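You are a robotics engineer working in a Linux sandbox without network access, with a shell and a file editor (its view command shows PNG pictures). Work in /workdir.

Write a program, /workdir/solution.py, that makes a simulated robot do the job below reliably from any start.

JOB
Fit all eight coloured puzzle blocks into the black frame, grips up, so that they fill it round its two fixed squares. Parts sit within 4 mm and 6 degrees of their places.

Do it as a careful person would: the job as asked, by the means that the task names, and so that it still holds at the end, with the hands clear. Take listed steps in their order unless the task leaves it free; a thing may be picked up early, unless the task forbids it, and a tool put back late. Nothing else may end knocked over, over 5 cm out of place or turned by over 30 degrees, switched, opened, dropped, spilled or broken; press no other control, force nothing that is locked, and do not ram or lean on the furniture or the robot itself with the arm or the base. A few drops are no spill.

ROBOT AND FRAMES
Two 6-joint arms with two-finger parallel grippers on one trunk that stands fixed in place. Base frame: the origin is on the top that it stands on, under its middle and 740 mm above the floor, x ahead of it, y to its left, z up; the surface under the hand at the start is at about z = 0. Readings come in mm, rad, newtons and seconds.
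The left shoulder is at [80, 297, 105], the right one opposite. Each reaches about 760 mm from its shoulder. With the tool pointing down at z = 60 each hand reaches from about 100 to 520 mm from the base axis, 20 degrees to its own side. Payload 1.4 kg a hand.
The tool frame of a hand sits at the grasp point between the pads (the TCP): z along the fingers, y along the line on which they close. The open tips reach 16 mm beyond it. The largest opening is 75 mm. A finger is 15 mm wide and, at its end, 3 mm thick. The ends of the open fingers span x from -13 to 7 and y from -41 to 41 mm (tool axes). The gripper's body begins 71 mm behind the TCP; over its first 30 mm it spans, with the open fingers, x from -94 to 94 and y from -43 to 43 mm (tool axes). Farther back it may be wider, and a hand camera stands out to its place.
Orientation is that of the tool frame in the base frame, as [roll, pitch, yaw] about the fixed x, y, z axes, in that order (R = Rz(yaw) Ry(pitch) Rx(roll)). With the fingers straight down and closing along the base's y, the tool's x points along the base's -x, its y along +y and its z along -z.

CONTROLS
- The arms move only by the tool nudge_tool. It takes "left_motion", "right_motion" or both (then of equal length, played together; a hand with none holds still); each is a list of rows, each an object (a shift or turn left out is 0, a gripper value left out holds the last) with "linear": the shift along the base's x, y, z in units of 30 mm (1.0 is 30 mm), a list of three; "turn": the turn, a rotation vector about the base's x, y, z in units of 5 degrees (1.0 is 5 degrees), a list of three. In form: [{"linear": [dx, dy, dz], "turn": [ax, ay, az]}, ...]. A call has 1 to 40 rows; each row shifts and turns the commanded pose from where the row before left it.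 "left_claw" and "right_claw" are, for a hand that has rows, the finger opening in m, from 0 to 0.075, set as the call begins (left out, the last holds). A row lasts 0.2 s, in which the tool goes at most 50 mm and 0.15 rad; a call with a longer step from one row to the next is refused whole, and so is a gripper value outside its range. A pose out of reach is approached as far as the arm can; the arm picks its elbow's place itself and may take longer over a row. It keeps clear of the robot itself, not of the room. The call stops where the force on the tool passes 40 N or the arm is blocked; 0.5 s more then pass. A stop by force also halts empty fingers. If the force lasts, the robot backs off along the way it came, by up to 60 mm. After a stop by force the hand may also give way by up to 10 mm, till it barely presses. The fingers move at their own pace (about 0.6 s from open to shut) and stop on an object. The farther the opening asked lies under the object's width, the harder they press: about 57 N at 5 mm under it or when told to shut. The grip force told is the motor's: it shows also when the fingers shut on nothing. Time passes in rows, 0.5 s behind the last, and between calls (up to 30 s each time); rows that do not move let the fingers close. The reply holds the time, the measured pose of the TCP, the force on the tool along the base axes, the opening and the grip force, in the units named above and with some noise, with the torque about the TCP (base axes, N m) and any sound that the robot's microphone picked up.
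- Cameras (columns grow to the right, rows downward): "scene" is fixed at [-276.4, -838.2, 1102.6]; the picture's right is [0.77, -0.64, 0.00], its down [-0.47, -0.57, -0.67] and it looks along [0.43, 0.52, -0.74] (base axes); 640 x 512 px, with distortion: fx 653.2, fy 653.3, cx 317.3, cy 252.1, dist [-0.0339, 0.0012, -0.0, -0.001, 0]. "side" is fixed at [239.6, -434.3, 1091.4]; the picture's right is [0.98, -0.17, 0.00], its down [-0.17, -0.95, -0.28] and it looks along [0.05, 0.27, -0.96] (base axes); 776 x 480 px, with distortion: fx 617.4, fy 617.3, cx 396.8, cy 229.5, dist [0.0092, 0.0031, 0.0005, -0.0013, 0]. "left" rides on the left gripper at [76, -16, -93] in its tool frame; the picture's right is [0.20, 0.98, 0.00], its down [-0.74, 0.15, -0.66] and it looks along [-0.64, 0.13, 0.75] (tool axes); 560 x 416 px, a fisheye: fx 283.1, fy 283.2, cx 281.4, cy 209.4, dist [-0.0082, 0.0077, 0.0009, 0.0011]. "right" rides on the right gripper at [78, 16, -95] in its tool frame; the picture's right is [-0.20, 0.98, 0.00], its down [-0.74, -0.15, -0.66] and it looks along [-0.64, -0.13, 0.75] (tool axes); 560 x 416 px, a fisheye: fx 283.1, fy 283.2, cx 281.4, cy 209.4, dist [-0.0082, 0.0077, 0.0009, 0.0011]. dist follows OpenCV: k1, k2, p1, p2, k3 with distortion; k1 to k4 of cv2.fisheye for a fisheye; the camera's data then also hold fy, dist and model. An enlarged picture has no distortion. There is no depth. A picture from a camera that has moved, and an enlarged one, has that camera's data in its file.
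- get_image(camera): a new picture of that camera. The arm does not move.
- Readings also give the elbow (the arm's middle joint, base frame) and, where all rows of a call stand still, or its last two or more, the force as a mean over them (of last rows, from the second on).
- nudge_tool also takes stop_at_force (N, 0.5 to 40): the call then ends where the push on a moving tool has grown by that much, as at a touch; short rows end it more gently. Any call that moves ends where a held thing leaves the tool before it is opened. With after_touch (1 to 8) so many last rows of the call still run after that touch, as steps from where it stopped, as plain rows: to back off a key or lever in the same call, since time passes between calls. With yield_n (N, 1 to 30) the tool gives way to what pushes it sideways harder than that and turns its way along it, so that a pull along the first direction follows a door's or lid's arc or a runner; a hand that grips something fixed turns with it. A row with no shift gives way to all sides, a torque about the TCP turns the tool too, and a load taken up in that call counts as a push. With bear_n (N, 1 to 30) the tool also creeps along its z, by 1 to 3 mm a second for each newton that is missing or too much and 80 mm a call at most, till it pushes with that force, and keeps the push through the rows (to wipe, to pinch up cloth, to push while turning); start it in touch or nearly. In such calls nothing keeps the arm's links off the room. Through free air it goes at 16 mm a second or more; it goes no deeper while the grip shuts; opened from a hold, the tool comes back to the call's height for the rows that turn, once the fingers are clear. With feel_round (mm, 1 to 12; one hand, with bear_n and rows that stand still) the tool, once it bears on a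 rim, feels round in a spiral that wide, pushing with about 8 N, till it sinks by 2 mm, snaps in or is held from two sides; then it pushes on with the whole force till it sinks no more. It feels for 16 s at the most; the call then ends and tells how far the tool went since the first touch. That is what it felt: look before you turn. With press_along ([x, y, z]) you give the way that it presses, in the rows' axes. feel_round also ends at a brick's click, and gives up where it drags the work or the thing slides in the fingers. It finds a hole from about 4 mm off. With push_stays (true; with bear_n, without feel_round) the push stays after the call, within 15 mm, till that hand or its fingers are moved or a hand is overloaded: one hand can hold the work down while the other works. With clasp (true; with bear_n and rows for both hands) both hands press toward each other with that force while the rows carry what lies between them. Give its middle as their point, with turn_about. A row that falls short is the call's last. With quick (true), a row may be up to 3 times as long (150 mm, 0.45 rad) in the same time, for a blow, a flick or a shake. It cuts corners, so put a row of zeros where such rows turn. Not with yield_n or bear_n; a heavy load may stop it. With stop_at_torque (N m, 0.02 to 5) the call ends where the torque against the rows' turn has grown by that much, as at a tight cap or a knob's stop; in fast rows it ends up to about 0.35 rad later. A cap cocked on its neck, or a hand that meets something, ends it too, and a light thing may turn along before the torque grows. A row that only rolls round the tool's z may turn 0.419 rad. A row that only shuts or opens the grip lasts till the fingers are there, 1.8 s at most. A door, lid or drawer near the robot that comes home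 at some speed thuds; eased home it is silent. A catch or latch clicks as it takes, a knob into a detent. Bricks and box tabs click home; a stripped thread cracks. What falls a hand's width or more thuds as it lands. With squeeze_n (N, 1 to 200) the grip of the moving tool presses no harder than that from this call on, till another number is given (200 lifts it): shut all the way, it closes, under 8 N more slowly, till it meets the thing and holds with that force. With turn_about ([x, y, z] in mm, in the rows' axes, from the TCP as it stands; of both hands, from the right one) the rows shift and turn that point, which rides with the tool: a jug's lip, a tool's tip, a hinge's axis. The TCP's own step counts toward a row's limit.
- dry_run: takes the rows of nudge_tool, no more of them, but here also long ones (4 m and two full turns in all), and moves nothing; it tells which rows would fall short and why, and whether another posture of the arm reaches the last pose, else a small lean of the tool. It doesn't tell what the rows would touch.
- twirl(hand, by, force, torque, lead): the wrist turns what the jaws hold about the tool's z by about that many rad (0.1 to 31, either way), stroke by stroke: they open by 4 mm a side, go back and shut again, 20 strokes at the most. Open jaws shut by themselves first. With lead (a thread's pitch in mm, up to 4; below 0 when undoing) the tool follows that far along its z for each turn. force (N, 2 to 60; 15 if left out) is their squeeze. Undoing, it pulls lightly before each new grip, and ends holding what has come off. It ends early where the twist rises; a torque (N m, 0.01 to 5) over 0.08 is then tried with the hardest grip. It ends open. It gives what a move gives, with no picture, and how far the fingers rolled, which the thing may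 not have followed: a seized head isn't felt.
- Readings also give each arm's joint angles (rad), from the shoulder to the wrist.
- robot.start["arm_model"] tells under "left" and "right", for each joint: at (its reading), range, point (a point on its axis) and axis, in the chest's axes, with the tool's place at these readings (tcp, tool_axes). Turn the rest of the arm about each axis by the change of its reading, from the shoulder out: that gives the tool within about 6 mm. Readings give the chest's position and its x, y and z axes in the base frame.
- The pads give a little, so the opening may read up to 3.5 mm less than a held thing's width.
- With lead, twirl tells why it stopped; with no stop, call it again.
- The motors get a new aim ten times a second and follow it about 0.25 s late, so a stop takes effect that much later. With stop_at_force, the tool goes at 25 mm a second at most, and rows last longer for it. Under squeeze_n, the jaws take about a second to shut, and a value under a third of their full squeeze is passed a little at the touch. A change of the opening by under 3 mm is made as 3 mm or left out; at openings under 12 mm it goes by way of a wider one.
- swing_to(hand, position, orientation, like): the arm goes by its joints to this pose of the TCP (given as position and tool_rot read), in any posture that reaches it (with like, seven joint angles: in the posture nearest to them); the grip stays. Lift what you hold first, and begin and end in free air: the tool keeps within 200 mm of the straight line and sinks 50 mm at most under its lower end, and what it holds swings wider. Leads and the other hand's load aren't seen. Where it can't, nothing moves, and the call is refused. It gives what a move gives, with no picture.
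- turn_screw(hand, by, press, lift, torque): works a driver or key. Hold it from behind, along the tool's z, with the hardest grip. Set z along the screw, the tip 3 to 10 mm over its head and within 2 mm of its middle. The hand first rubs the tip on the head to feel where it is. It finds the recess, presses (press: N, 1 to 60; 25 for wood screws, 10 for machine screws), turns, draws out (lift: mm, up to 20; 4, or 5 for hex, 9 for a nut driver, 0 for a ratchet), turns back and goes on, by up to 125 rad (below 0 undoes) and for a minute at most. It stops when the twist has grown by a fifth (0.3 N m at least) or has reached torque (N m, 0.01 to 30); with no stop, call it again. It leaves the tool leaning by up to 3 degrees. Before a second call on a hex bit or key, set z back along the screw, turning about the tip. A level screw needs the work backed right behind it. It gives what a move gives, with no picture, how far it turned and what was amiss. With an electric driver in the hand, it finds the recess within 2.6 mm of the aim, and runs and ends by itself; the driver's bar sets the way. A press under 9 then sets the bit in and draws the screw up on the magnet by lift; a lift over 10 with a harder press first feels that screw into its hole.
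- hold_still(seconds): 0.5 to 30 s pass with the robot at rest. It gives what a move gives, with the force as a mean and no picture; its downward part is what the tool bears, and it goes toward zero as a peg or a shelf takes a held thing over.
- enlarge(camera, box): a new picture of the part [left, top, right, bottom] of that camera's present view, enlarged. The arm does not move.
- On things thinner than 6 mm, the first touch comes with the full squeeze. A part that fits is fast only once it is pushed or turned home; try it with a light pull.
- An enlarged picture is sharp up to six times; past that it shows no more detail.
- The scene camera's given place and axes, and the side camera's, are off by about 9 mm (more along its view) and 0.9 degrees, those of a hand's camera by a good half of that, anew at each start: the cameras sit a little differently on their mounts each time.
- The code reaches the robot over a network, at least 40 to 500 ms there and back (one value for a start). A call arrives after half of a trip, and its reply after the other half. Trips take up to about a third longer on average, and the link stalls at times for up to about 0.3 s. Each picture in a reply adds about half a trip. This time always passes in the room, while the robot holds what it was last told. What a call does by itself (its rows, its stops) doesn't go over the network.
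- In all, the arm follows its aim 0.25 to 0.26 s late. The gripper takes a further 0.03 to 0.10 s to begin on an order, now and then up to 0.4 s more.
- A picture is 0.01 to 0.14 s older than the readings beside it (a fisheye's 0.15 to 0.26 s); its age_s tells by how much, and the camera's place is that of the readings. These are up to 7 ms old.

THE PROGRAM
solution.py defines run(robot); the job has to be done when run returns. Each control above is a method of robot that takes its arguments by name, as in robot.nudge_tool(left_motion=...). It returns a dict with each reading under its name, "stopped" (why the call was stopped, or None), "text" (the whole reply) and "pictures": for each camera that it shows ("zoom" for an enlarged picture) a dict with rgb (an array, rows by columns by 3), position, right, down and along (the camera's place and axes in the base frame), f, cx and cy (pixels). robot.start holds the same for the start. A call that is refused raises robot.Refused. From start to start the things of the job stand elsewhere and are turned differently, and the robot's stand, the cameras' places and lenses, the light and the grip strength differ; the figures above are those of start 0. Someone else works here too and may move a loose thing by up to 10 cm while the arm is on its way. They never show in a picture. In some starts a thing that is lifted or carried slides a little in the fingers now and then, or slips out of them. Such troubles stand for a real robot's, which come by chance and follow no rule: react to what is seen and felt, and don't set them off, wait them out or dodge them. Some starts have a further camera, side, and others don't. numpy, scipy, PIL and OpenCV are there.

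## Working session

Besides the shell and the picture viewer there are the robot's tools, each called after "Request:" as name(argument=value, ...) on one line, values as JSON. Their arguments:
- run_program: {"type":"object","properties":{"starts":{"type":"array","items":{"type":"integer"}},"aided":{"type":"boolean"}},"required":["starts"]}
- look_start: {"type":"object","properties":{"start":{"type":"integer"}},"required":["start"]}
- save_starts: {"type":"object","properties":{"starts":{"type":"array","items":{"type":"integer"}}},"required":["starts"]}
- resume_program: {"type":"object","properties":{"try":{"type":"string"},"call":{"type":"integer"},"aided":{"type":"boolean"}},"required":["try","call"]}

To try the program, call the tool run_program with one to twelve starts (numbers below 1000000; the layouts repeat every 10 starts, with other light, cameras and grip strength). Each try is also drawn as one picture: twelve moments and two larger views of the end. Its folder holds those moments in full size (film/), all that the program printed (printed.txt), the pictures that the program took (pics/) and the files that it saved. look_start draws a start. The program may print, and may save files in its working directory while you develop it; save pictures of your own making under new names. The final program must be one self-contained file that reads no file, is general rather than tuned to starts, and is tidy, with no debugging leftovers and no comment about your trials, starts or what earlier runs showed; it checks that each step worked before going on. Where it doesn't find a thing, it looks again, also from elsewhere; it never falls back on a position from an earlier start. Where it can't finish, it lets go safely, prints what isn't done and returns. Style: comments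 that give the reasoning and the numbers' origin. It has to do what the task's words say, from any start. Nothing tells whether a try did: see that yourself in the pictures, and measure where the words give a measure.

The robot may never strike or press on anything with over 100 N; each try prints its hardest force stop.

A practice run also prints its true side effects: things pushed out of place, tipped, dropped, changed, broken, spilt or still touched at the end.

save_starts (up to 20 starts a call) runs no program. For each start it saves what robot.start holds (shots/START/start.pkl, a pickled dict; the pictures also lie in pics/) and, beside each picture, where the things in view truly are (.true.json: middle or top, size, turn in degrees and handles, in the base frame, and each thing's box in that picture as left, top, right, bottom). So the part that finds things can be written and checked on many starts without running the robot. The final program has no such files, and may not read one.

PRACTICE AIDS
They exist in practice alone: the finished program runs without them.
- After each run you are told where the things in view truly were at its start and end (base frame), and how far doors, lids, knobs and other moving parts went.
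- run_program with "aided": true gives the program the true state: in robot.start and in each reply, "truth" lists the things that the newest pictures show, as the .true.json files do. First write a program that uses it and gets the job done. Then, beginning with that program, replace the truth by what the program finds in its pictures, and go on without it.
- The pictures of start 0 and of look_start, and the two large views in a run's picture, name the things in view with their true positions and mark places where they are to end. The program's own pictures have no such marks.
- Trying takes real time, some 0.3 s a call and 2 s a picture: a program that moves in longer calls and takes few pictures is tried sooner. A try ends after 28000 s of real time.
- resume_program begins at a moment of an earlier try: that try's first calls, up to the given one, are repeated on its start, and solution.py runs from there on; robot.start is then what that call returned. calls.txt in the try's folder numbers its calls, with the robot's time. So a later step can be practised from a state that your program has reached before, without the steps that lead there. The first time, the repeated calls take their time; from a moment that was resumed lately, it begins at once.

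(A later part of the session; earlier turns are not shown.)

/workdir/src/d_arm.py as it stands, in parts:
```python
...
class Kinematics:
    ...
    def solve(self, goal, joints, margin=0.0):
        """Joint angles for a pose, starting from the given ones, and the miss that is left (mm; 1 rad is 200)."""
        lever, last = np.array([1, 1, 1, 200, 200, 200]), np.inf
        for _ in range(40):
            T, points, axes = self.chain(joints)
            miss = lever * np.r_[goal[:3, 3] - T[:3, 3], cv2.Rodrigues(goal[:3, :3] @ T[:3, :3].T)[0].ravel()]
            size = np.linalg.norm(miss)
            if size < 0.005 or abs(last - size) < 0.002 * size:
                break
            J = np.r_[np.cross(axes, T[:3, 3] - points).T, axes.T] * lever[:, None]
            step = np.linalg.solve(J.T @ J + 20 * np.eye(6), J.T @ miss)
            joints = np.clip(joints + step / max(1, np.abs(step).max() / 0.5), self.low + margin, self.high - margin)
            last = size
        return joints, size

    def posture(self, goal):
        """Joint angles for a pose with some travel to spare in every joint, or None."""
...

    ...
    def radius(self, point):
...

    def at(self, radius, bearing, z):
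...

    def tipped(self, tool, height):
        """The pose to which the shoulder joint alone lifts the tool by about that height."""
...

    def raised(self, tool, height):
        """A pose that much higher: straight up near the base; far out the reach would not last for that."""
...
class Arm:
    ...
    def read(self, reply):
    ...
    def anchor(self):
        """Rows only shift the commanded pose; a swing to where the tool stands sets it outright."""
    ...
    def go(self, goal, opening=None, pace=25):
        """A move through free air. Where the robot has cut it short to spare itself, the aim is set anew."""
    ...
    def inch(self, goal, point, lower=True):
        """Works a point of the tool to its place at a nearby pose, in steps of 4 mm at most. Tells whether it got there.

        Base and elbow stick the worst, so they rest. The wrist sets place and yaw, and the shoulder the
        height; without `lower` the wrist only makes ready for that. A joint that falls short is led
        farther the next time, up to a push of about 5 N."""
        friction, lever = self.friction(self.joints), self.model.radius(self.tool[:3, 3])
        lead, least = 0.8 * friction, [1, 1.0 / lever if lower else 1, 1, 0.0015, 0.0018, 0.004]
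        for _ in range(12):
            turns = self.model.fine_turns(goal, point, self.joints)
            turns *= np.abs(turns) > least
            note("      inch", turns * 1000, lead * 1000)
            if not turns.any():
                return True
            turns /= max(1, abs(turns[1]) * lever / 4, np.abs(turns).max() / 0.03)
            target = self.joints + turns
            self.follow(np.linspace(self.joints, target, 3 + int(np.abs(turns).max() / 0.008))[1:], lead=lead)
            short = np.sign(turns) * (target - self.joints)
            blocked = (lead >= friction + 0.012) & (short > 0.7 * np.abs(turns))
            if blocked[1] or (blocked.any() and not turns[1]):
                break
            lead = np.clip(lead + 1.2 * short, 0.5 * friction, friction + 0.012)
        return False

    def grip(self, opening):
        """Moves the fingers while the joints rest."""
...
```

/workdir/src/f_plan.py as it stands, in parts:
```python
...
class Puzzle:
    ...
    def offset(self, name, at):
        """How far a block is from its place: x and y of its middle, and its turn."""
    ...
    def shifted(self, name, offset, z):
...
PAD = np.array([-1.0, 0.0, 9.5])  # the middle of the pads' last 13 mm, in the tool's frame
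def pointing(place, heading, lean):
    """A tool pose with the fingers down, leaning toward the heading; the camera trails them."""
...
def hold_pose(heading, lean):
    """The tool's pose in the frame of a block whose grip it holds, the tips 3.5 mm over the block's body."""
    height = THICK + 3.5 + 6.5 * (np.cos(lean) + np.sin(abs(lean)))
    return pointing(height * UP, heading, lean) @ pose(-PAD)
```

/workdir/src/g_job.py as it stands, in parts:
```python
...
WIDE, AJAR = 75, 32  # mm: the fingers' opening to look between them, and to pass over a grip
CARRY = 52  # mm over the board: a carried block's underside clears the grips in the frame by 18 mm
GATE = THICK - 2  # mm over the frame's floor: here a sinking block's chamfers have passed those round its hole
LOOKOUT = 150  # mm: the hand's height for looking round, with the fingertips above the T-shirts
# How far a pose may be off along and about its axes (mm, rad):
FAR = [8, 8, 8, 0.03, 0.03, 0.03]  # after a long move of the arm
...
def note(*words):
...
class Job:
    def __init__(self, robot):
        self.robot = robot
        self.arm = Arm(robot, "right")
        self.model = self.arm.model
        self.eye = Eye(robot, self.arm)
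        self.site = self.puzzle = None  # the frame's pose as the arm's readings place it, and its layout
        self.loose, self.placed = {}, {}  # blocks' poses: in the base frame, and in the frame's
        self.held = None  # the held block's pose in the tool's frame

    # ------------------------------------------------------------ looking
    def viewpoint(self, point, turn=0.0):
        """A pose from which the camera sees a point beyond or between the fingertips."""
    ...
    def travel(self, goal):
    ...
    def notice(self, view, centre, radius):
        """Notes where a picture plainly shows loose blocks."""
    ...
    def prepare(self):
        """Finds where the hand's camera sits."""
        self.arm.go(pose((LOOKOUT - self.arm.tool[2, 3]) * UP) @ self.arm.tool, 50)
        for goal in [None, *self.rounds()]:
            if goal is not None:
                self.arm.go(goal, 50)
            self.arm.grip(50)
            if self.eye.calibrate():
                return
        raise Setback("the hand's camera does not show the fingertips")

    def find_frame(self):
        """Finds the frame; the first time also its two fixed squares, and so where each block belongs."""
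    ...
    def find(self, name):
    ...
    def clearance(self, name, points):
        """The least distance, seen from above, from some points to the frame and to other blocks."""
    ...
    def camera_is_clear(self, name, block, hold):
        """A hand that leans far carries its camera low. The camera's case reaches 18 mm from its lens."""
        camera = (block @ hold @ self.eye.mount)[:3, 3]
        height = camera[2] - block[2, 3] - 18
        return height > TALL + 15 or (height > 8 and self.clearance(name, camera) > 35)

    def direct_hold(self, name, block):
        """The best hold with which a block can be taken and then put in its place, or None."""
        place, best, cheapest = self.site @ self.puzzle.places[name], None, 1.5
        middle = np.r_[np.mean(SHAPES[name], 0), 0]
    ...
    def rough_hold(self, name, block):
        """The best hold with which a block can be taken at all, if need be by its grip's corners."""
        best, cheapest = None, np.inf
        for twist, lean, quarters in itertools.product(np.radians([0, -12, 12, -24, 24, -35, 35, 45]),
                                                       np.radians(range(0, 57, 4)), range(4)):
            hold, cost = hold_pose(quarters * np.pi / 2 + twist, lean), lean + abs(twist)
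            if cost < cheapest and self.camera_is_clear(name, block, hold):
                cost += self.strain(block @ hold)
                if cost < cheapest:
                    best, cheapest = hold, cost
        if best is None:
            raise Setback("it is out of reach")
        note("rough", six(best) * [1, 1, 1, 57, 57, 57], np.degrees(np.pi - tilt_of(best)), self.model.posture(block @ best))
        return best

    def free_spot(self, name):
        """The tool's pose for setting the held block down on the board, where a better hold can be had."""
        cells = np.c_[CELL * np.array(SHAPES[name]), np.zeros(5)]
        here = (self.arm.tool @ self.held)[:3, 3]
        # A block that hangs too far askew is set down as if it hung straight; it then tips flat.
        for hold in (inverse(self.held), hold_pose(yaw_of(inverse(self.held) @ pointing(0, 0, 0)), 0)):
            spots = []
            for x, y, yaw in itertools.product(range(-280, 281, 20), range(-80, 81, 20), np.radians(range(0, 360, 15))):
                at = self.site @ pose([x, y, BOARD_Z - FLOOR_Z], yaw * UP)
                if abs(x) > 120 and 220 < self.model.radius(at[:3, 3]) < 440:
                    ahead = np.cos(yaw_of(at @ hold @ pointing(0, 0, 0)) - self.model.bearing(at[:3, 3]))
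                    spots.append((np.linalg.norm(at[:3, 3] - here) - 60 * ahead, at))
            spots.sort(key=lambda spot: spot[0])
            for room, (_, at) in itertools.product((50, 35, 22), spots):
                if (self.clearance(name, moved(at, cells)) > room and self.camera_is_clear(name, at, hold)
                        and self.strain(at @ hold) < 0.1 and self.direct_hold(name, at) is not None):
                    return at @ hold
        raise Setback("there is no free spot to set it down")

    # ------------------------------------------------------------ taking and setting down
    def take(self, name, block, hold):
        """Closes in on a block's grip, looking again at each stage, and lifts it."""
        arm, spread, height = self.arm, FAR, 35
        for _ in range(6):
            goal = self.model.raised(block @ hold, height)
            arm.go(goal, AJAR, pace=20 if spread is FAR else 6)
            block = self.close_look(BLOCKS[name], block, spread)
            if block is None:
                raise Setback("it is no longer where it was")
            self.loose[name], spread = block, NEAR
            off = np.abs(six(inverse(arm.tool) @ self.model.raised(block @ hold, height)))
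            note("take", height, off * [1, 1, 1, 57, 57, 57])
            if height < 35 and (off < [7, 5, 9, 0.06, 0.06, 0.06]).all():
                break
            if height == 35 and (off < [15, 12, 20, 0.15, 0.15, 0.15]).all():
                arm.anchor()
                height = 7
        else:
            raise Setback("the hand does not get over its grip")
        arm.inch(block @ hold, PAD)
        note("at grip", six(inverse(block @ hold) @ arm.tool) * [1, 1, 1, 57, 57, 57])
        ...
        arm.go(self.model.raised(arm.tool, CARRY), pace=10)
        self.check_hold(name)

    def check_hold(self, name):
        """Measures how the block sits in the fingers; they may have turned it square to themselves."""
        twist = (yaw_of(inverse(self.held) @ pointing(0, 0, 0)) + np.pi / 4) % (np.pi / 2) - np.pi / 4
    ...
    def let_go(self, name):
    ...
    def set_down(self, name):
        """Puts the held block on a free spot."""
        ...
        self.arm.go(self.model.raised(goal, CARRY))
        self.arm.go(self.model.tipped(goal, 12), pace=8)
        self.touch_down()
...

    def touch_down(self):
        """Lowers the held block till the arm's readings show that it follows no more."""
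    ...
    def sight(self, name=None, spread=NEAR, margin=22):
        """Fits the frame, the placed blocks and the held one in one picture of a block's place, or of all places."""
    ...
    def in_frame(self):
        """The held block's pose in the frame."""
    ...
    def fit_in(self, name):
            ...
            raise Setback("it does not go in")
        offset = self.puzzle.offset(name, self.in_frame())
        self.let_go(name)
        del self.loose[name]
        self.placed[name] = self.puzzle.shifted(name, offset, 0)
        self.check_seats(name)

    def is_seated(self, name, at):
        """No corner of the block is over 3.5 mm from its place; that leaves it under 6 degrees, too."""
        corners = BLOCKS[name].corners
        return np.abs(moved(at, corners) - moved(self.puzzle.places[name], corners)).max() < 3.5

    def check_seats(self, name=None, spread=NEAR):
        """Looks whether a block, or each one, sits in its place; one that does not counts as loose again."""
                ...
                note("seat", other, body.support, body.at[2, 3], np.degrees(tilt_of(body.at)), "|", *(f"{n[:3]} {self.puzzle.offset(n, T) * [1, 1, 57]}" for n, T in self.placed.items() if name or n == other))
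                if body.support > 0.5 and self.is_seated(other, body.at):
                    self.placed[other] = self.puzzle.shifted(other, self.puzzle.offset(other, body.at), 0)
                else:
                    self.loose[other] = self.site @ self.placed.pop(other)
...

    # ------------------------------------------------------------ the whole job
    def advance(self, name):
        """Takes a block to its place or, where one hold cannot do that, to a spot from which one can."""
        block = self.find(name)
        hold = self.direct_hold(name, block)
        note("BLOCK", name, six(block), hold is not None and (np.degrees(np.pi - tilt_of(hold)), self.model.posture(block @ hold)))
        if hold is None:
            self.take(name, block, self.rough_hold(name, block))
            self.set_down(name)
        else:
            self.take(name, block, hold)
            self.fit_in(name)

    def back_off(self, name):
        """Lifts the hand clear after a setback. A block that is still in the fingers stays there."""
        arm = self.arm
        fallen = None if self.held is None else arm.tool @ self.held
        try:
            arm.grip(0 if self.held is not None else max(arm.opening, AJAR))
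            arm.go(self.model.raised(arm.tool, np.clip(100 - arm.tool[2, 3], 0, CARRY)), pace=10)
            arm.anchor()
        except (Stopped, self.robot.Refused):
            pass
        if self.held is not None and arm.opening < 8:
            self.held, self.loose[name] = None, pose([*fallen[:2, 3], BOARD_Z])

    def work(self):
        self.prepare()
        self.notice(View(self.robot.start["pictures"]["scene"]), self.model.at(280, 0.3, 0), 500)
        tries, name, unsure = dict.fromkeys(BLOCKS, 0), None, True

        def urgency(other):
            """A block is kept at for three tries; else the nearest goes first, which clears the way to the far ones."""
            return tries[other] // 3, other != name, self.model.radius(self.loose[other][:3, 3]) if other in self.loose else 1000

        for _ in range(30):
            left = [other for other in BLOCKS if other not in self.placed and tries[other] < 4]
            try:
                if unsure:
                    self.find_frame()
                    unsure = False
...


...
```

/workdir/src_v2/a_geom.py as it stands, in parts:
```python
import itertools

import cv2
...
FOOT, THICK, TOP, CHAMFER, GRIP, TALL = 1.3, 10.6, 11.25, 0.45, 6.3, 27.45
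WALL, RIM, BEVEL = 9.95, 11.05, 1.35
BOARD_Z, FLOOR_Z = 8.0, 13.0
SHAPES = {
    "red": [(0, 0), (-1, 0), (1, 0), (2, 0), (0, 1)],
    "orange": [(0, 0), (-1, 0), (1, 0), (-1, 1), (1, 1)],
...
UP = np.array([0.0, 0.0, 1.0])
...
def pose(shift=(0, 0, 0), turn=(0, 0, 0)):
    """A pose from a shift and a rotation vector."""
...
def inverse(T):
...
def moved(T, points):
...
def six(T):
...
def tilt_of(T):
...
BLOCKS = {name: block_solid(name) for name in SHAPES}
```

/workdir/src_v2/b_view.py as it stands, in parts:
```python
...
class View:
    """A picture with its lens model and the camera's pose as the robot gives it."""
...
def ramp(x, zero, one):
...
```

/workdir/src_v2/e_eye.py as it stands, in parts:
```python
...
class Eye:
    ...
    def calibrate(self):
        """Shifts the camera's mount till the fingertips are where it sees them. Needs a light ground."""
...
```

```bash
cd /workdir && cp -r src src_v3 && python - <<'EOF'
import re
def sub(f,a,b):
    s=open(f).read(); assert s.count(a)==1,(f,a,s.count(a)); open(f,'w').write(s.replace(a,b))
sub('src/d_arm.py','''        lever, last = np.array([1, 1, 1, 200, 200, 200]), np.inf
''','''        lever, last = np.array([1, 1, 1, 200, 200, 200]), np.inf
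        low, high = self.low + margin, self.high - margin
''')
sub('src/d_arm.py','''            step = np.linalg.solve(J.T @ J + 20 * np.eye(6), J.T @ miss)
            joints = np.clip(joints + step / max(1, np.abs(step).max() / 0.5), self.low + margin, self.high - margin)
''','''            for _ in range(2):
                step = np.linalg.solve(J.T @ J + 20 * np.eye(6), J.T @ miss)
                J[:, np.where(step < 0, joints <= low, joints >= high)] = 0  # the others must do without a joint at its end
            joints = np.clip(joints + step / max(1, np.abs(step).max() / 0.5), low, high)
''')
sub('src/f_plan.py','''    """The tool's pose in the frame of a block whose grip it holds, the tips 3.5 mm over the block's body."""
    height = THICK + 3.5 + 6.5 * (np.cos(lean) + np.sin(abs(lean)))
    return pointing(height * UP, heading, lean) @ pose(-PAD)
''','''    """The tool's pose in the frame of a block whose grip it holds, the tips 3.5 mm over the block's body.

    A hand that has to lean far is short of reach, and takes the grip up to 4 mm less deep."""
    height = THICK + 3.5 + 6.5 * (np.cos(lean) + np.sin(lean))
    return pointing(height * UP, heading, lean) @ pose(-PAD - 4 * ramp(lean, 0.7, 0.95) * UP)
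''')
g='src/g_job.py'
sub(g,'''        camera = (block @ hold @ self.eye.mount)[:3, 3]
        height = camera[2] - block[2, 3] - 18
        return height > TALL + 15 or (height > 8 and self.clearance(name, camera) > 35)
''','''        camera = (block @ hold @ self.eye.mount)[:3, 3]
        # A block that lies flat shows what is level better than the arm's readings do.
        level = block if tilt_of(block) < 0.12 else pose(block[:3, 3])
        beside_board = (np.abs(moved(inverse(self.site), block[:3, 3])[:2]) > BOARD).any()
        height = moved(inverse(level), camera)[2] - 18 - BOARD_Z * beside_board
        return height > TALL + 15 or (height > 4 and self.clearance(name, camera) > 35)
''')
sub('src/a_geom.py','BOARD_Z, FLOOR_Z = 8.0, 13.0\n','BOARD_Z, FLOOR_Z = 8.0, 13.0\nBOARD = np.array([335.0, 140.0])\n')
sub(g,'''        for twist, lean, quarters in itertools.product(np.radians([0, -12, 12, -24, 24, -35, 35, 45]),
                                                       np.radians(range(0, 57, 4)), range(4)):
            hold, cost = hold_pose(quarters * np.pi / 2 + twist, lean), lean + abs(twist)
            if cost < cheapest and self.camera_is_clear(name, block, hold):
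                cost += self.strain(block @ hold)
''','''        for twist, lean, quarters in itertools.product(np.radians([0, -12, 12, -24, 24, -35, 35, 45]),
                                                       np.radians([*range(0, 40, 4), *range(40, 70, 2)]), range(4)):
            hold, cost = hold_pose(quarters * np.pi / 2 + twist, lean), lean + abs(twist)
            if cost < cheapest and self.camera_is_clear(name, block, hold):
                cost += 2 * self.strain(block @ hold)
''')
sub(g,'''    def free_spot(self, name):''','''    def choose_hold(self, name, block):
        """A hold for the block, and whether it will do for putting it in its place."""
        hold = self.direct_hold(name, block)
        return (self.rough_hold(name, block), False) if hold is None else (hold, True)

    def free_spot(self, name):''')
sub(g,'''    def take(self, name, block, hold):
        """Closes in on a block's grip, looking again at each stage, and lifts it."""
        arm, spread, height = self.arm, FAR, 35
        for _ in range(6):
            goal = self.model.raised(block @ hold, height)
            arm.go(goal, AJAR, pace=20 if spread is FAR else 6)
''','''    def take(self, name, block):
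        """Closes in on a block's grip, looking again at each stage, and lifts it. Tells whether the hold is direct."""
        arm, spread, height, strain = self.arm, FAR, 35, None
        for _ in range(6):
            # At the edge of the reach, a few mm more call for another hold.
            if strain is None or (height == 35 and self.strain(block @ hold) > strain + 0.05):
                hold, direct = self.choose_hold(name, block)
                strain = self.strain(block @ hold)
                note("BLOCK", name, six(block), direct, np.degrees(np.pi - tilt_of(hold)), self.model.posture(block @ hold))
            arm.go(self.model.raised(block @ hold, height), AJAR, pace=20 if spread is FAR else 6)
''')
sub(g,'''            if height == 35 and (off < [15, 12, 20, 0.15, 0.15, 0.15]).all():
''','''            if height == 35 and (off < [15, 12, 20, 0.15, 0.15, 0.15]).all() and self.strain(block @ hold) <= strain + 0.05:
''')
sub(g,'''        self.check_hold(name)

    def check_hold''','''        self.check_hold(name)
        return direct

    def check_hold''')
sub(g,"self.model.tipped(goal, 12), pace=8","self.model.tipped(goal, 25), pace=8")
sub(g,"for _ in range(12):\n            if not self.arm.inch(self.model.tipped(self.arm.tool, -20), PAD):","for _ in range(12):\n            if not self.arm.inch(self.model.tipped(self.arm.tool, -20), PAD):")
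s=open(g).read()
i=s.index('    # ------------------------------------------------------------ the whole job')
s=s[:i]+'''    # ------------------------------------------------------------ the whole job
    def advance(self, name):
        """Takes a block to its place or, where one hold cannot do that, to a spot from which one can."""
        block = self.find(name)
        if self.distance_from_place(name, inverse(self.site) @ block) < 20:
            self.sight(name, FAR, margin=45)
            if self.distance_from_place(name, inverse(self.site) @ block) < SEATED:
                return self.count_in(name, inverse(self.site) @ block)
        if self.take(name, block):
            self.fit_in(name)
        else:
            self.set_down(name)

    def back_off(self, name):
        """Lifts the hand clear after a setback. A block that is still in the fingers stays there."""
        arm = self.arm
        fallen = None if self.held is None else arm.tool @ self.held
        with contextlib.suppress(*self.troubles):
            arm.grip(0 if self.held is not None else max(arm.opening, AJAR))
            arm.go(self.model.raised(arm.tool, np.clip(100 - arm.tool[2, 3], 0, CARRY)), pace=10)
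            arm.anchor()
        if self.held is not None and arm.opening < 8:
            self.held, self.loose[name] = None, pose([*fallen[:2, 3], BOARD_Z])

    def give_up(self, name):
        """Leaves no block in the fingers, and the hand clear."""
        with contextlib.suppress(*self.troubles):
            if self.held is not None:
                self.set_down(name)
        with contextlib.suppress(*self.troubles):
            if self.held is not None:
                self.touch_down()
                self.let_go(name)
        self.back_off(name)

    def work(self):
        tries, name, ready, unsure, in_vain = dict.fromkeys(BLOCKS, 0), None, False, True, 0

        def urgency(other):
            """A block is kept at for three tries; else the nearest goes first, which clears the way to the far ones."""
            return tries[other] // 3, other != name, self.model.radius(self.loose[other][:3, 3]) if other in self.loose else 1000

        while in_vain < 30:
            left = [other for other in BLOCKS if other not in self.placed and tries[other] < 9]
            try:
                if not ready:
                    self.prepare()
                    ready = True
                if unsure:
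                    self.find_frame()
                    unsure = False
                if self.held is not None:
                    self.set_down(name)
                elif left:
                    name = min(left, key=urgency)
                    tries[name] += 1
                    self.advance(name)
                else:
                    self.travel(self.viewpoint(self.site[:3, 3]))
                    self.check_seats(spread=FAR)
                    break
            except self.troubles as trouble:
                print(f"Setback{f' with the {name} block' if name else ''}: {trouble}")
                self.back_off(name)
                unsure, in_vain = True, in_vain + 1
        else:
            self.give_up(name)
        left = [other for other in BLOCKS if other not in self.placed]
        print(f"Not done: {', '.join(left)} not in the frame." if left else "All eight blocks are in the frame.")


def run(robot):
    Job(robot).work()
'''
open(g,'w').write(s)
sub(g,'''        self.held = None  # the held block's pose in the tool's frame
''','''        self.held = None  # the held block's pose in the tool's frame
        self.troubles = Setback, Stopped, robot.Refused
''')
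sub(g,'''            if self.eye.calibrate():
                return
''','''            if self.eye.calibrate():
                return self.notice(View(self.robot.start["pictures"]["scene"]), self.model.at(280, 0.3, 0), 500)
''')
sub(g,'''        offset = self.puzzle.offset(name, self.in_frame())
        self.let_go(name)
        del self.loose[name]
        self.placed[name] = self.puzzle.shifted(name, offset, 0)
        self.check_seats(name)

    def is_seated(self, name, at):
        """No corner of the block is over 3.5 mm from its place; that leaves it under 6 degrees, too."""
        corners = BLOCKS[name].corners
        return np.abs(moved(at, corners) - moved(self.puzzle.places[name], corners)).max() < 3.5
''','''        at = self.in_frame()
        self.let_go(name)
        self.count_in(name, at)
        self.check_seats(name)

    def distance_from_place(self, name, at):
        corners = BLOCKS[name].corners
        return np.abs(moved(at, corners) - moved(self.puzzle.places[name], corners)).max()

    def count_in(self, name, at):
        self.loose.pop(name, None)
        self.placed[name] = self.puzzle.shifted(name, self.puzzle.offset(name, at), 0)
''')
sub(g,'''                if body.support > 0.5 and self.is_seated(other, body.at):
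                    self.placed[other] = self.puzzle.shifted(other, self.puzzle.offset(other, body.at), 0)
''','''                if body.support > 0.5 and self.distance_from_place(other, body.at) < SEATED:
                    self.count_in(other, body.at)
''')
sub(g,"LOOKOUT = 150","SEATED = 3.5  # mm: no corner of a seated block is farther from its place; that leaves it under 6 degrees, too\nLOOKOUT = 150")
sub('src/a_geom.py','import itertools\n','import contextlib\nimport itertools\n')
EOF
python t24.py | tail -12; sh build.sh; python -c "import solution"
```

```text
[[184.0, 59.0, 20.0], [382.0, 3.0, 22.0], [592.0, -463.0, 22.0], [242.0, -12.0, 22.0], [553.0, -118.0, 18.0], [422.0, -428.0, 19.0], [240.0, -172.0, 22.0], [712.0, -353.0, 22.0]]
0 [(54.0, 0.64, -3.1), (56.0, 0.76, -7.7)]
-12 [(52.0, 0.68, 1.3), (54.0, 0.8, -3.1), (56.0, 0.9, -7.7)]
-24 [(50.0, 0.55, 5.6), (52.0, 0.72, 1.3), (54.0, 0.84, -3.1), (56.0, 0.93, -7.7)]
-35 [(52.0, 0.63, 1.3), (54.0, 0.77, -3.1), (56.0, 0.87, -7.7)]
12 []
[-2.583 -1.536  0.45  -1.536  0.035 -2.059] [3.019 2.059 3.054 1.536 3.107 2.059] [[  60.  -300.2   64.1]
 [  80.  -300.   105. ]
 [ 195.1 -299.   342.6]
 [ 446.6 -296.9  361.6]
 [ 485.  -296.6  287. ]
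 [ 445.  -296.6  252.3]]
```

Request:
run_program(starts=[0,7,8,14], aided=true)

```text
start 0: the program ran to its end; ended at 965 s after 606 calls; force stops 0; side effects: none; picture: runs/014_start0/film.png
truly, at the start (base frame, mm): puzzle block middle [173.0, 62.0, 19.0], turned -70.0 degrees; puzzle block middle [469.0, -132.0, 22.0], turned 59.0 degrees; puzzle block middle [319.0, -368.0, 22.0], turned -107.0 degrees; puzzle block middle [93.0, -161.0, 21.0], turned 99.0 degrees; puzzle block middle [588.0, -319.0, 22.0], turned -7.0 degrees; puzzle block middle [406.0, -385.0, 22.0], turned -137.0 degrees; puzzle block middle [291.0, 15.0, 22.0], turned -53.0 degrees; puzzle block middle [632.0, -471.0, 20.0], turned 18.0 degrees; puzzle frame middle [378.0, -237.0, 16.0], turned -45.0 degrees; puzzle board middle [378.0, -237.0, 7.0], turned -45.0 degrees; orange t-shirt middle [307.0, 210.0, 35.0], its own corners (two of the hem, then the upper outer ends) [[247.0, 164.0, 2.0], [295.0, 227.0, 2.0], [392.0, 148.0, 1.0], [209.0, 229.0, 1.0]], the middle of its top edge [412.0, 229.0, 2.0], 17% lying open; green t-shirt middle [828.0, -309.0, 38.0], its own corners (two of the hem, then the upper outer ends) [[884.0, -333.0, 2.0], [820.0, -321.0, 1.0], [771.0, -227.0, 1.0], [852.0, -259.0, 1.0]], the middle of its top edge [812.0, -285.0, 64.0], 16% lying open
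truly, at the end (base frame, mm): puzzle block middle [358.0, -187.0, 27.0], turned -45.0 degrees; puzzle block middle [386.0, -201.0, 27.0], turned 135.0 degrees; puzzle block middle [422.0, -223.0, 27.0], turned -45.0 degrees; puzzle block middle [93.0, -161.0, 21.0], turned 99.0 degrees; puzzle block middle [345.0, -215.0, 27.0], turned -45.0 degrees; puzzle block middle [373.0, -258.0, 27.0], turned -45.0 degrees; puzzle block middle [386.0, -287.0, 27.0], turned -45.0 degrees; puzzle block middle [345.0, -258.0, 27.0], turned -46.0 degrees; puzzle frame middle [379.0, -237.0, 16.0], turned -45.0 degrees; puzzle board middle [378.0, -237.0, 7.0], turned -45.0 degrees; orange t-shirt middle [307.0, 210.0, 35.0], its own corners (two of the hem, then the upper outer ends) [[247.0, 164.0, 2.0], [295.0, 227.0, 2.0], [392.0, 148.0, 1.0], [209.0, 229.0, 1.0]], the middle of its top edge [412.0, 229.0, 2.0], 17% lying open
 -0.16  0.58  0.04] #572
      go [-3.54 -2.09 -5.73 -4.72 -0.42 -0.07] [ 2.62  1.01  1.57 -0.01  0.71 -0.2 ] #574
   [169] inspect 0.80 fra 0.80/282
   [170] close fra 0.82/420
      go [ 3.48 -1.77 -2.84 -0.47 11.56  7.56] [ 0.63  1.05  0.8  -0.66  0.29 -0.23] #577
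   [171] inspect 0.96 ora 0.96/121
   [172] close ora 0.91/164
BLOCK orange [  98.07 -149.94    9.85    0.21    0.21   -2.95] True 0.00 [ 1.54 -0.45  2.51  0.92  1.7  -0.22] #579
      go [ 41.42 -37.86  71.27 -68.58  30.93 -34.48] [ -1.51  -1.35 -11.94  -1.85   1.92   4.07] #580
   [173] close ora 0.91/186
take 35 [ 1.49  1.82 11.13  1.65  1.26  3.98] #582
      go [  40.83   -6.97  165.02 -177.18   26.88  -29.18] [ -6.2   -6.77 -38.4   -1.43   1.08   3.83] #584
   [174] close ora 0.89/198
take 7 [ 5.31  5.14 38.66  1.59  1.09  3.92] #586
      go [  38.85   -4.5   162.95 -175.49   27.35  -27.78] [ -6.25  -6.48 -38.22  -1.45   0.94   3.65] #587
   [175] close ora 0.87/198
take 7 [ 5.78  5.03 38.42  1.51  1.    3.77] #589
      go [  40.31   -5.21  159.57 -169.12   28.35  -25.63] [ -6.7   -6.62 -37.14  -1.47   0.81   3.62] #590
   [176] close ora 0.89/197
take 7 [ 6.65  5.28 37.55  1.54  0.85  3.67] #592
      go [  41.34   -4.94  159.89 -169.08   30.34  -21.49] [ -6.81  -6.71 -37.19  -1.56   0.76   3.45] #593
   [177] close ora 0.87/198
take 7 [ 6.53  5.27 37.49  1.52  0.83  3.61] #595
      go [  40.93   -5.72  160.32 -169.59   29.58  -22.79] [ -6.8   -6.7  -37.22  -1.53   0.82   3.49] #596
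   [178] close ora 0.88/198
take 7 [ 6.44  5.3  37.41  1.52  0.85  3.53] #598
Setback with the orange block: the hand does not get over its grip
      go [ 3.95  2.69 -7.97 -1.96  1.89  2.07] [ 2.68  0.27  1.26 -0.16  0.41  0.06] #600
      go [-3.8  -3.82 -2.91 -3.82 -4.29 -4.23] [1.69 0.63 1.53 0.21 0.6  0.03] #602
   [179] inspect 0.77 fra 0.77/239
   [180] close fra 0.81/423
      go [-1.55 -5.73  0.18  2.02 -0.48 -0.42] [-0.49  0.41  1.71  0.01  0.2  -0.06] #605
   [181] sight fra 0.98/310 blu 0.99/113 whi 0.92/65 pur 0.93/43 red 0.75/51 gre 0.95/65 yel 0.91/66 tea 0.91/87
seat blue 0.99 -0.32 0.08 | blu [-0.83 -0.91 -0.06] #606
seat white 0.92 0.00 0.11 | whi [-0.97 -0.77 -0.19] #606
seat purple 0.93 0.00 0.10 | pur [-0.83  0.57 -0.03] #606
seat red 0.75 0.82 0.12 | red [-0.47 -0.21 -0.27] #606
seat green 0.95 -0.51 0.11 | gre [-0.1  -1.04  0.31] #606
seat yellow 0.91 -0.16 0.07 | yel [-0.59 -1.37  0.04] #606
seat teal 0.91 0.03 0.02 | tea [-1.12 -0.75 -0.51] #606
Not done: orange not in the frame.

start 7: the program ran to its end; ended at 961 s after 426 calls; force stops 0; side effects: none; picture: runs/014_start7/film.png
truly, at the start (base frame, mm): puzzle block middle [204.0, 107.0, 18.0], turned 65.0 degrees; puzzle block middle [330.0, -42.0, 22.0], turned 154.0 degrees; puzzle block middle [512.0, -378.0, 22.0], turned 83.0 degrees; puzzle block middle [223.0, 4.0, 22.0], turned -58.0 degrees; puzzle block middle [576.0, -247.0, 22.0], turned 40.0 degrees; puzzle block middle [300.0, -280.0, 22.0], turned 89.0 degrees; puzzle block middle [224.0, -155.0, 22.0], turned 133.0 degrees; puzzle block middle [666.0, -290.0, 22.0], turned 170.0 degrees; orange t-shirt middle [342.0, 246.0, 35.0], its own corners (two of the hem, then the upper outer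 ends) [[283.0, 199.0, 2.0], [330.0, 263.0, 2.0], [427.0, 183.0, 1.0], [244.0, 264.0, 1.0]], the middle of its top edge [449.0, 266.0, 2.0], 17% lying open; puzzle frame middle [414.0, -202.0, 16.0], turned -45.0 degrees; puzzle board middle [414.0, -202.0, 7.0], turned -45.0 degrees
truly, at the end (base frame, mm): puzzle block middle [393.0, -152.0, 27.0], turned -45.0 degrees; puzzle block middle [421.0, -166.0, 27.0], turned -45.0 degrees; puzzle block middle [456.0, -186.0, 27.0], turned -45.0 degrees; puzzle block middle [471.0, -215.0, 27.0], turned -45.0 degrees; puzzle block middle [379.0, -179.0, 27.0], turned -45.0 degrees; puzzle block middle [407.0, -222.0, 27.0], turned -46.0 degrees; puzzle block middle [420.0, -251.0, 27.0], turned -45.0 degrees; puzzle block middle [378.0, -222.0, 27.0], turned -45.0 degrees; orange t-shirt middle [342.0, 246.0, 35.0], its own corners (two of the hem, then the upper outer ends) [[283.0, 199.0, 2.0], [330.0, 263.0, 2.0], [427.0, 183.0, 1.0], [244.0, 264.0, 1.0]], the middle of its top edge [449.0, 266.0, 2.0], 17% lying open; puzzle frame middle [414.0, -201.0, 16.0], turned -45.0 degrees; puzzle board middle [414.0, -202.0, 7.0], turned -45.0 degrees
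0/58 blu 0.92/25 yel 0.94/48 tea 0.92/123
gate [ 0.   11.86  0.    0.48  1.28  1.24] teal [-0.23 -1.07  0.11] z 12.22 tilt 1.37 target [ 0.17 -0.04 -0.24] 0.58 #411
      inch [ 0.   15.02  0.   -0.    0.    0.  ] [ 4.4  15.26 12.8  12.28  9.6  11.6 ] #411
      inch [ 0.    5.39  0.   -0.   -0.    0.  ] [ 4.4  16.25 12.8  12.28  9.6  11.6 ] #412
      inch [ 0.    3.61  0.   -0.   -0.    0.  ] [ 4.4  20.16 12.8  12.28  9.6  11.6 ] #413
      inch [ 0.  0.  0. -0.  0.  0.] [ 4.4  22.22 12.8  12.28  9.6  11.6 ] #414
entered teal [0.17 0.12 0.15] z 7.95 tilt 0.49 target [ 0.17 -0.04 -0.24] 0.58 #414
      inch [ 0.   28.1   0.   -9.41 -0.    0.  ] [ 4.4  15.27 12.8  12.27  9.6  11.6 ] #414
      inch [ 0.   23.17  0.   -4.3  -0.    0.  ] [ 4.4  23.48 12.8  12.07  9.6  11.6 ] #415
      inch [ 0.    8.76  0.   -0.   -0.    0.  ] [ 4.4  21.03 12.8  10.94  9.6  11.6 ] #416
      inch [ 0.    3.74  0.   -1.68 -0.    0.  ] [ 4.4  26.34 12.8  10.94  9.6  11.6 ] #417
      inch [ 0.   3.8  0.  -0.  -0.   0. ] [ 4.4  30.95 12.8  11.76  9.6  11.6 ] #418
      inch [ 0.    3.86  0.   -0.   -0.    0.  ] [ 4.4  31.09 12.8  11.76  9.6  11.6 ] #419
   [103] sight fra 0.94/286 pur 0.70/71 whi 1.00/30 ora 1.00/10 gre 1.00/1 red 0.85/62 blu 0.86/22 yel 0.87/60 tea 0.80/86
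floor teal [0.29 0.06 0.08] z 0.26 tilt 0.49 target [ 0.17 -0.04 -0.24] 0.58 #421
      go [-0.01 -7.02  2.06 -6.67  0.31 -1.05] [ 1.    0.62  1.43 -0.34  0.57  0.08] #423
   [104] sight fra 0.93/350 pur 0.92/75 whi 0.88/32 ora 0.93/14 gre 0.50/2 red 0.94/33 blu 0.92/49 yel 0.94/33 tea 0.89/61
seat teal 0.89 0.14 0.04 | pur [-0.15  0.44 -0.03] whi [ 0.07 -0.29 -0.63] ora [-0.14 -0.16  0.13] gre [ 0.41  0.19 -0.32] red [ 0.28 -0.28 -0.16] blu [ 0.46 -0.8   0.1 ] yel [ 0.33 -0.64  0.07] tea [ 0.73 -0.15 -0.06] #424
      go [ 0.76 -5.47  0.19 -8.26  3.82  1.42] [ 2.01  0.31  1.37 -0.21  0.77 -0.04] #425
   [105] sight fra 0.97/349 pur 0.92/95 whi 0.91/64 ora 0.93/59 gre 0.97/75 red 0.98/42 blu 0.95/63 yel 0.93/58 tea 0.93/91
seat purple 0.92 0.17 0.17 | pur [-0.01  0.48  0.16] #426
seat white 0.91 0.04 0.13 | whi [ 0.17 -0.33 -0.49] #426
seat orange 0.93 0.01 0.13 | ora [-0.18 -0.42  0.2 ] #426
seat green 0.97 1.27 0.04 | gre [ 0.61  0.57 -0.75] #426
seat red 0.98 -0.30 0.07 | red [ 0.2  -0.63 -0.03] #426
seat blue 0.95 -0.07 0.05 | blu [ 0.36 -0.76  0.02] #426
seat yellow 0.93 -0.03 0.03 | yel [ 0.43 -0.65  0.08] #426
seat teal 0.93 0.18 0.03 | tea [ 0.71 -0.18 -0.07] #426
All eight blocks are in the frame.

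start 8: the program ran to its end; ended at 974 s after 512 calls; force stops 0; side effects: none; picture: runs/014_start8/film.png
truly, at the start (base frame, mm): puzzle block middle [156.0, 32.0, 22.0], turned -57.0 degrees; puzzle block middle [344.0, -22.0, 22.0], turned -122.0 degrees; puzzle block middle [255.0, -315.0, 22.0], turned 69.0 degrees; puzzle block middle [125.0, -73.0, 22.0], turned -149.0 degrees; puzzle block middle [474.0, -136.0, 22.0], turned 10.0 degrees; puzzle block middle [549.0, -417.0, 22.0], turned 81.0 degrees; puzzle block middle [197.0, -180.0, 22.0], turned 100.0 degrees; puzzle block middle [355.0, -400.0, 22.0], turned 136.0 degrees; puzzle frame middle [378.0, -237.0, 16.0], turned -45.0 degrees; puzzle board middle [378.0, -237.0, 7.0], turned -45.0 degrees; orange t-shirt middle [307.0, 210.0, 35.0], its own corners (two of the hem, then the upper outer ends) [[247.0, 164.0, 2.0], [295.0, 227.0, 2.0], [392.0, 148.0, 1.0], [209.0, 229.0, 1.0]], the middle of its top edge [412.0, 229.0, 2.0], 17% lying open; green t-shirt middle [828.0, -309.0, 38.0], its own corners (two of the hem, then the upper outer ends) [[884.0, -333.0, 2.0], [820.0, -321.0, 1.0], [771.0, -227.0, 1.0], [852.0, -259.0, 1.0]], the middle of its top edge [812.0, -285.0, 64.0], 16% lying open
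truly, at the end (base frame, mm): puzzle block middle [358.0, -186.0, 27.0], turned -44.0 degrees; puzzle block middle [387.0, -201.0, 27.0], turned -45.0 degrees; puzzle block middle [422.0, -222.0, 27.0], turned -45.0 degrees; puzzle block middle [436.0, -251.0, 27.0], turned -45.0 degrees; puzzle block middle [345.0, -215.0, 27.0], turned -45.0 degrees; puzzle block middle [373.0, -258.0, 27.0], turned -45.0 degrees; puzzle block middle [387.0, -286.0, 27.0], turned -45.0 degrees; puzzle block middle [345.0, -257.0, 27.0], turned -45.0 degrees; puzzle frame middle [379.0, -237.0, 16.0], turned -45.0 degrees; puzzle board middle [378.0, -237.0, 7.0], turned -45.0 degrees; orange t-shirt middle [307.0, 210.0, 35.0], its own corners (two of the hem, then the upper outer ends) [[247.0, 164.0, 2.0], [295.0, 227.0, 2.0], [392.0, 148.0, 1.0], [209.0, 229.0, 1.0]], the middle of its top edge [412.0, 229.0, 2.0], 17% lying open
hi 0.87/83
gate [0.   9.29 0.   0.64 2.98 0.33] white [-1.14 -0.43  0.03] z 11.30 tilt 0.85 target [-0.36 -0.98 -0.22] -0.18 #497
      inch [ 0.   12.48  0.   -0.   -3.05  0.  ] [ 4.4  15.44 12.8  12.55  9.6  11.6 ] #497
      inch [ 0.  0.  0. -0. -2.  0.] [ 4.4  20.73 12.8  12.55 10.69 11.6 ] #498
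      inch [ 0.  0.  0. -0. -0.  0.] [ 4.4  20.73 12.8  12.55 13.9  11.6 ] #499
entered white [-0.01  0.2   0.12] z 8.49 tilt 0.35 target [-0.36 -0.98 -0.22] -0.18 #499
      inch [  0.    30.21   0.   -11.95  -0.     0.  ] [ 4.4  15.44 12.8  12.49  9.6  11.6 ] #499
      inch [  0.    28.73   0.   -11.61  -2.12   0.  ] [ 4.4  28.59 12.8  17.12  9.6  11.6 ] #500
      inch [ 0.   11.93  0.   -7.07 -2.6   0.  ] [ 4.4  22.3  12.8  18.    9.71 11.6 ] #501
      inch [ 0.    0.    0.   -2.93 -3.8   0.  ] [ 4.4  26.54 12.8  18.89 12.54 11.6 ] #502
      inch [ 0.    0.    0.   -2.35 -4.33  0.  ] [ 4.4  26.54 12.8  23.16 17.08 11.6 ] #503
      inch [ 0.    0.    0.   -2.24 -2.32  0.  ] [ 4.4  26.54 12.8  26.01 22.34 11.6 ] #504
      inch [ 0.    0.    0.   -2.89  0.    0.  ] [ 4.4  26.54 12.8  27.61 24.   11.6 ] #505
   [116] sight fra 0.86/182 blu 0.87/75 pur 1.00/55 ora 0.94/66 tea 0.84/131 red 0.90/48 gre 0.86/121 yel 0.82/142 whi 0.74/34
floor white [-0.68  0.33 -0.06] z 0.02 tilt 0.82 target [-0.34 -0.89 -0.09] -0.08 #507
      go [ -0.33  -1.04 -16.19   3.13   0.91   1.31] [ 2.76 -2.75  3.92  0.57  0.57 -0.1 ] #509
   [117] sight fra 0.96/299 blu 0.89/82 pur 0.97/77 ora 0.96/84 tea 0.95/114 red 0.92/63 gre 0.89/94 yel 0.91/110 whi 0.93/54
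seat white 0.93 -0.03 0.07 | blu [ 0.22 -0.56  0.15] pur [-0.59 -0.98  0.11] ora [-0.58 -0.59 -0.03] tea [-0.19 -1.18  0.39] red [ 0.57 -0.54  0.99] gre [-0.5  -0.47  0.09] yel [-0.4  -1.44  0.35] whi [-1.06 -0.66 -0.22] #510
      go [ 2.65 -3.51 -8.82 -1.21 -1.64 -0.29] [ 2.59 -1.08  2.79  0.12  0.77  0.17] #511
   [118] sight fra 1.00/241 blu 0.98/61 pur 0.87/54 ora 0.98/56 tea 0.95/73 red 0.97/69 gre 0.95/63 yel 0.89/70 whi 0.97/66
seat blue 0.98 -0.31 0.01 | blu [-0.08 -0.96  0.13] #512
seat purple 0.87 -0.35 0.07 | pur [-1.22 -1.07  0.29] #512
seat orange 0.98 -0.24 0.08 | ora [-0.85 -0.94 -0.04] #512
seat teal 0.95 -0.50 0.16 | tea [-0.59 -1.31  0.49] #512
seat red 0.97 0.25 0.05 | red [ 0.55 -0.41  0.23] #512
seat green 0.95 -0.09 0.27 | gre [-0.54 -0.83  0.2 ] #512
seat yellow 0.89 -0.32 0.05 | yel [-0.5  -1.53  0.26] #512
seat white 0.97 -0.54 0.11 | whi [-1.34 -1.05 -0.19] #512
All eight blocks are in the frame.

start 14: the program ran to its end; ended at 1029 s after 525 calls; force stops 0; side effects: none; picture: runs/014_start14/film.png
truly, at the start (base frame, mm): puzzle block middle [184.0, 59.0, 20.0], turned 53.0 degrees; puzzle block middle [382.0, 3.0, 22.0], turned -74.0 degrees; puzzle block middle [592.0, -463.0, 22.0], turned 173.0 degrees; puzzle block middle [242.0, -12.0, 22.0], turned -87.0 degrees; puzzle block middle [553.0, -118.0, 18.0], turned 24.0 degrees; puzzle block middle [422.0, -428.0, 19.0], turned -58.0 degrees; puzzle block middle [240.0, -172.0, 22.0], turned 163.0 degrees; puzzle block middle [712.0, -353.0, 22.0], turned 17.0 degrees; orange t-shirt middle [342.0, 246.0, 34.0], its own corners (two of the hem, then the upper outer ends) [[283.0, 199.0, 2.0], [330.0, 263.0, 2.0], [427.0, 183.0, 1.0], [244.0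, 264.0, 1.0]], the middle of its top edge [449.0, 266.0, 2.0], 18% lying open; puzzle frame middle [414.0, -202.0, 16.0], turned -45.0 degrees; puzzle board middle [414.0, -202.0, 7.0], turned -45.0 degrees
truly, at the end (base frame, mm): puzzle block middle [392.0, -151.0, 27.0], turned -45.0 degrees; puzzle block middle [420.0, -166.0, 27.0], turned 135.0 degrees; puzzle block middle [455.0, -187.0, 27.0], turned -44.0 degrees; puzzle block middle [471.0, -215.0, 27.0], turned -45.0 degrees; puzzle block middle [378.0, -179.0, 27.0], turned -45.0 degrees; puzzle block middle [406.0, -222.0, 27.0], turned -45.0 degrees; puzzle block middle [421.0, -250.0, 27.0], turned -45.0 degrees; puzzle block middle [378.0, -222.0, 27.0], turned -45.0 degrees; orange t-shirt middle [342.0, 246.0, 34.0], its own corners (two of the hem, then the upper outer ends) [[283.0, 199.0, 2.0], [330.0, 263.0, 2.0], [427.0, 183.0, 1.0], [244.0, 264.0, 1.0]], the middle of its top edge [449.0, 266.0, 2.0], 18% lying open; puzzle frame middle [414.0, -201.0, 16.0], turned -45.0 degrees; puzzle board middle [414.0, -202.0, 7.0], turned -45.0 degrees
 8.58  0.    0.   -4.14  0.  ] [ 4.4  21.54 12.8  12.03  9.69 11.6 ] #508
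      inch [ 0.   -3.42  0.   -0.   -0.    0.  ] [ 4.4  17.7  12.8  12.03 13.61 11.6 ] #509
      inch [ 0.   -3.18  0.   -0.   -0.    0.  ] [ 4.4  21.24 12.8  12.03 13.61 11.6 ] #510
      inch [ 0.   -2.73  0.   -0.   -0.    0.  ] [ 4.4  25.47 12.8  12.03 13.61 11.6 ] #511
      inch [ 0.   -2.76  0.   -0.    0.    0.  ] [ 4.4  28.82 12.8  12.03 13.61 11.6 ] #512
      inch [ 0.   -2.71  0.    0.    0.    0.  ] [ 4.4  32.61 12.8  12.03 13.61 11.6 ] #513
      inch [ 0. -0.  0.  0.  0.  0.] [ 4.4  33.83 12.8  12.03 13.61 11.6 ] #514
entered purple [0.24 0.09 0.18] z 6.81 tilt 0.50 target [ 0.18 -0.22  0.1 ] 0.82 #514
      inch [ 0.   21.98  0.   -6.67 -0.    0.  ] [ 4.4 17.5 12.8 12.3  9.6 11.6] #514
      inch [ 0.   10.87  0.   -5.28 -0.    0.  ] [ 4.4  16.73 12.8  14.93  9.6  11.6 ] #515
      inch [ 0.    5.97  0.    0.   -0.    0.  ] [ 4.4  24.57 12.8  11.93  9.6  11.6 ] #516
      inch [ 0.    5.66  0.    0.   -3.53  0.  ] [ 4.4  31.52 12.8  11.93  9.6  11.6 ] #517
      inch [ 0.    5.37  0.    0.   -0.    0.  ] [ 4.4  33.88 12.8  11.93 12.99 11.6 ] #518
   [115] sight fra 0.86/180 ora 0.89/53 red 0.00/0 whi 0.96/68 gre 0.73/15 yel 1.00/7 blu 0.68/40 tea 0.77/79 pur 0.80/64
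floor purple [ 0.18 -0.41  0.04] z 0.51 tilt 0.38 target [ 0.14 -0.21  0.19] 0.82 #520
      go [-1.   -0.98  2.25 -4.82 -0.1   1.55] [ 0.7  -0.24 -0.27  0.15  0.14 -0.13] #522
   [116] sight fra 0.90/206 ora 0.93/114 red 0.73/11 whi 0.93/42 gre 0.71/68 yel 0.81/54 blu 0.83/75 tea 0.83/72 pur 0.86/71
seat purple 0.86 0.13 0.02 | ora [-0.12 -0.58  0.46] red [ 0.8   0.21 -0.09] whi [ 0.75 -0.46  0.55] gre [0.11 0.29 0.34] yel [ 0.52 -0.56  0.19] blu [0.78 0.62 1.18] tea [ 0.42 -0.38  0.28] pur [ 0.04 -0.57  0.47] #523
      go [ 1.67 -1.09  2.24 -0.69  1.37 -1.26] [-0.37 -0.3  -0.14 -0.06 -0.03  0.17] #524
   [117] sight fra 0.87/349 ora 0.88/57 red 0.85/59 whi 0.87/61 gre 0.93/60 yel 0.81/64 blu 0.92/62 tea 0.89/70 pur 0.85/65
seat orange 0.88 -0.17 0.13 | ora [-0.33 -0.7   0.72] #525
seat red 0.85 0.43 0.13 | red [ 0.46 -0.1  -0.47] #525
seat white 0.87 -0.01 0.17 | whi [ 0.8  -0.54  0.65] #525
seat green 0.93 -0.25 0.07 | gre [0.18 0.18 0.49] #525
seat yellow 0.81 0.43 0.10 | yel [ 0.82 -0.24  0.14] #525
seat blue 0.92 -0.11 0.16 | blu [0.72 0.29 0.77] #525
seat teal 0.89 0.41 0.09 | tea [ 0.66 -0.13  0.34] #525
seat purple 0.85 0.39 0.10 | pur [ 0.33 -0.44  0.5 ] #525
All eight blocks are in the frame.
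```

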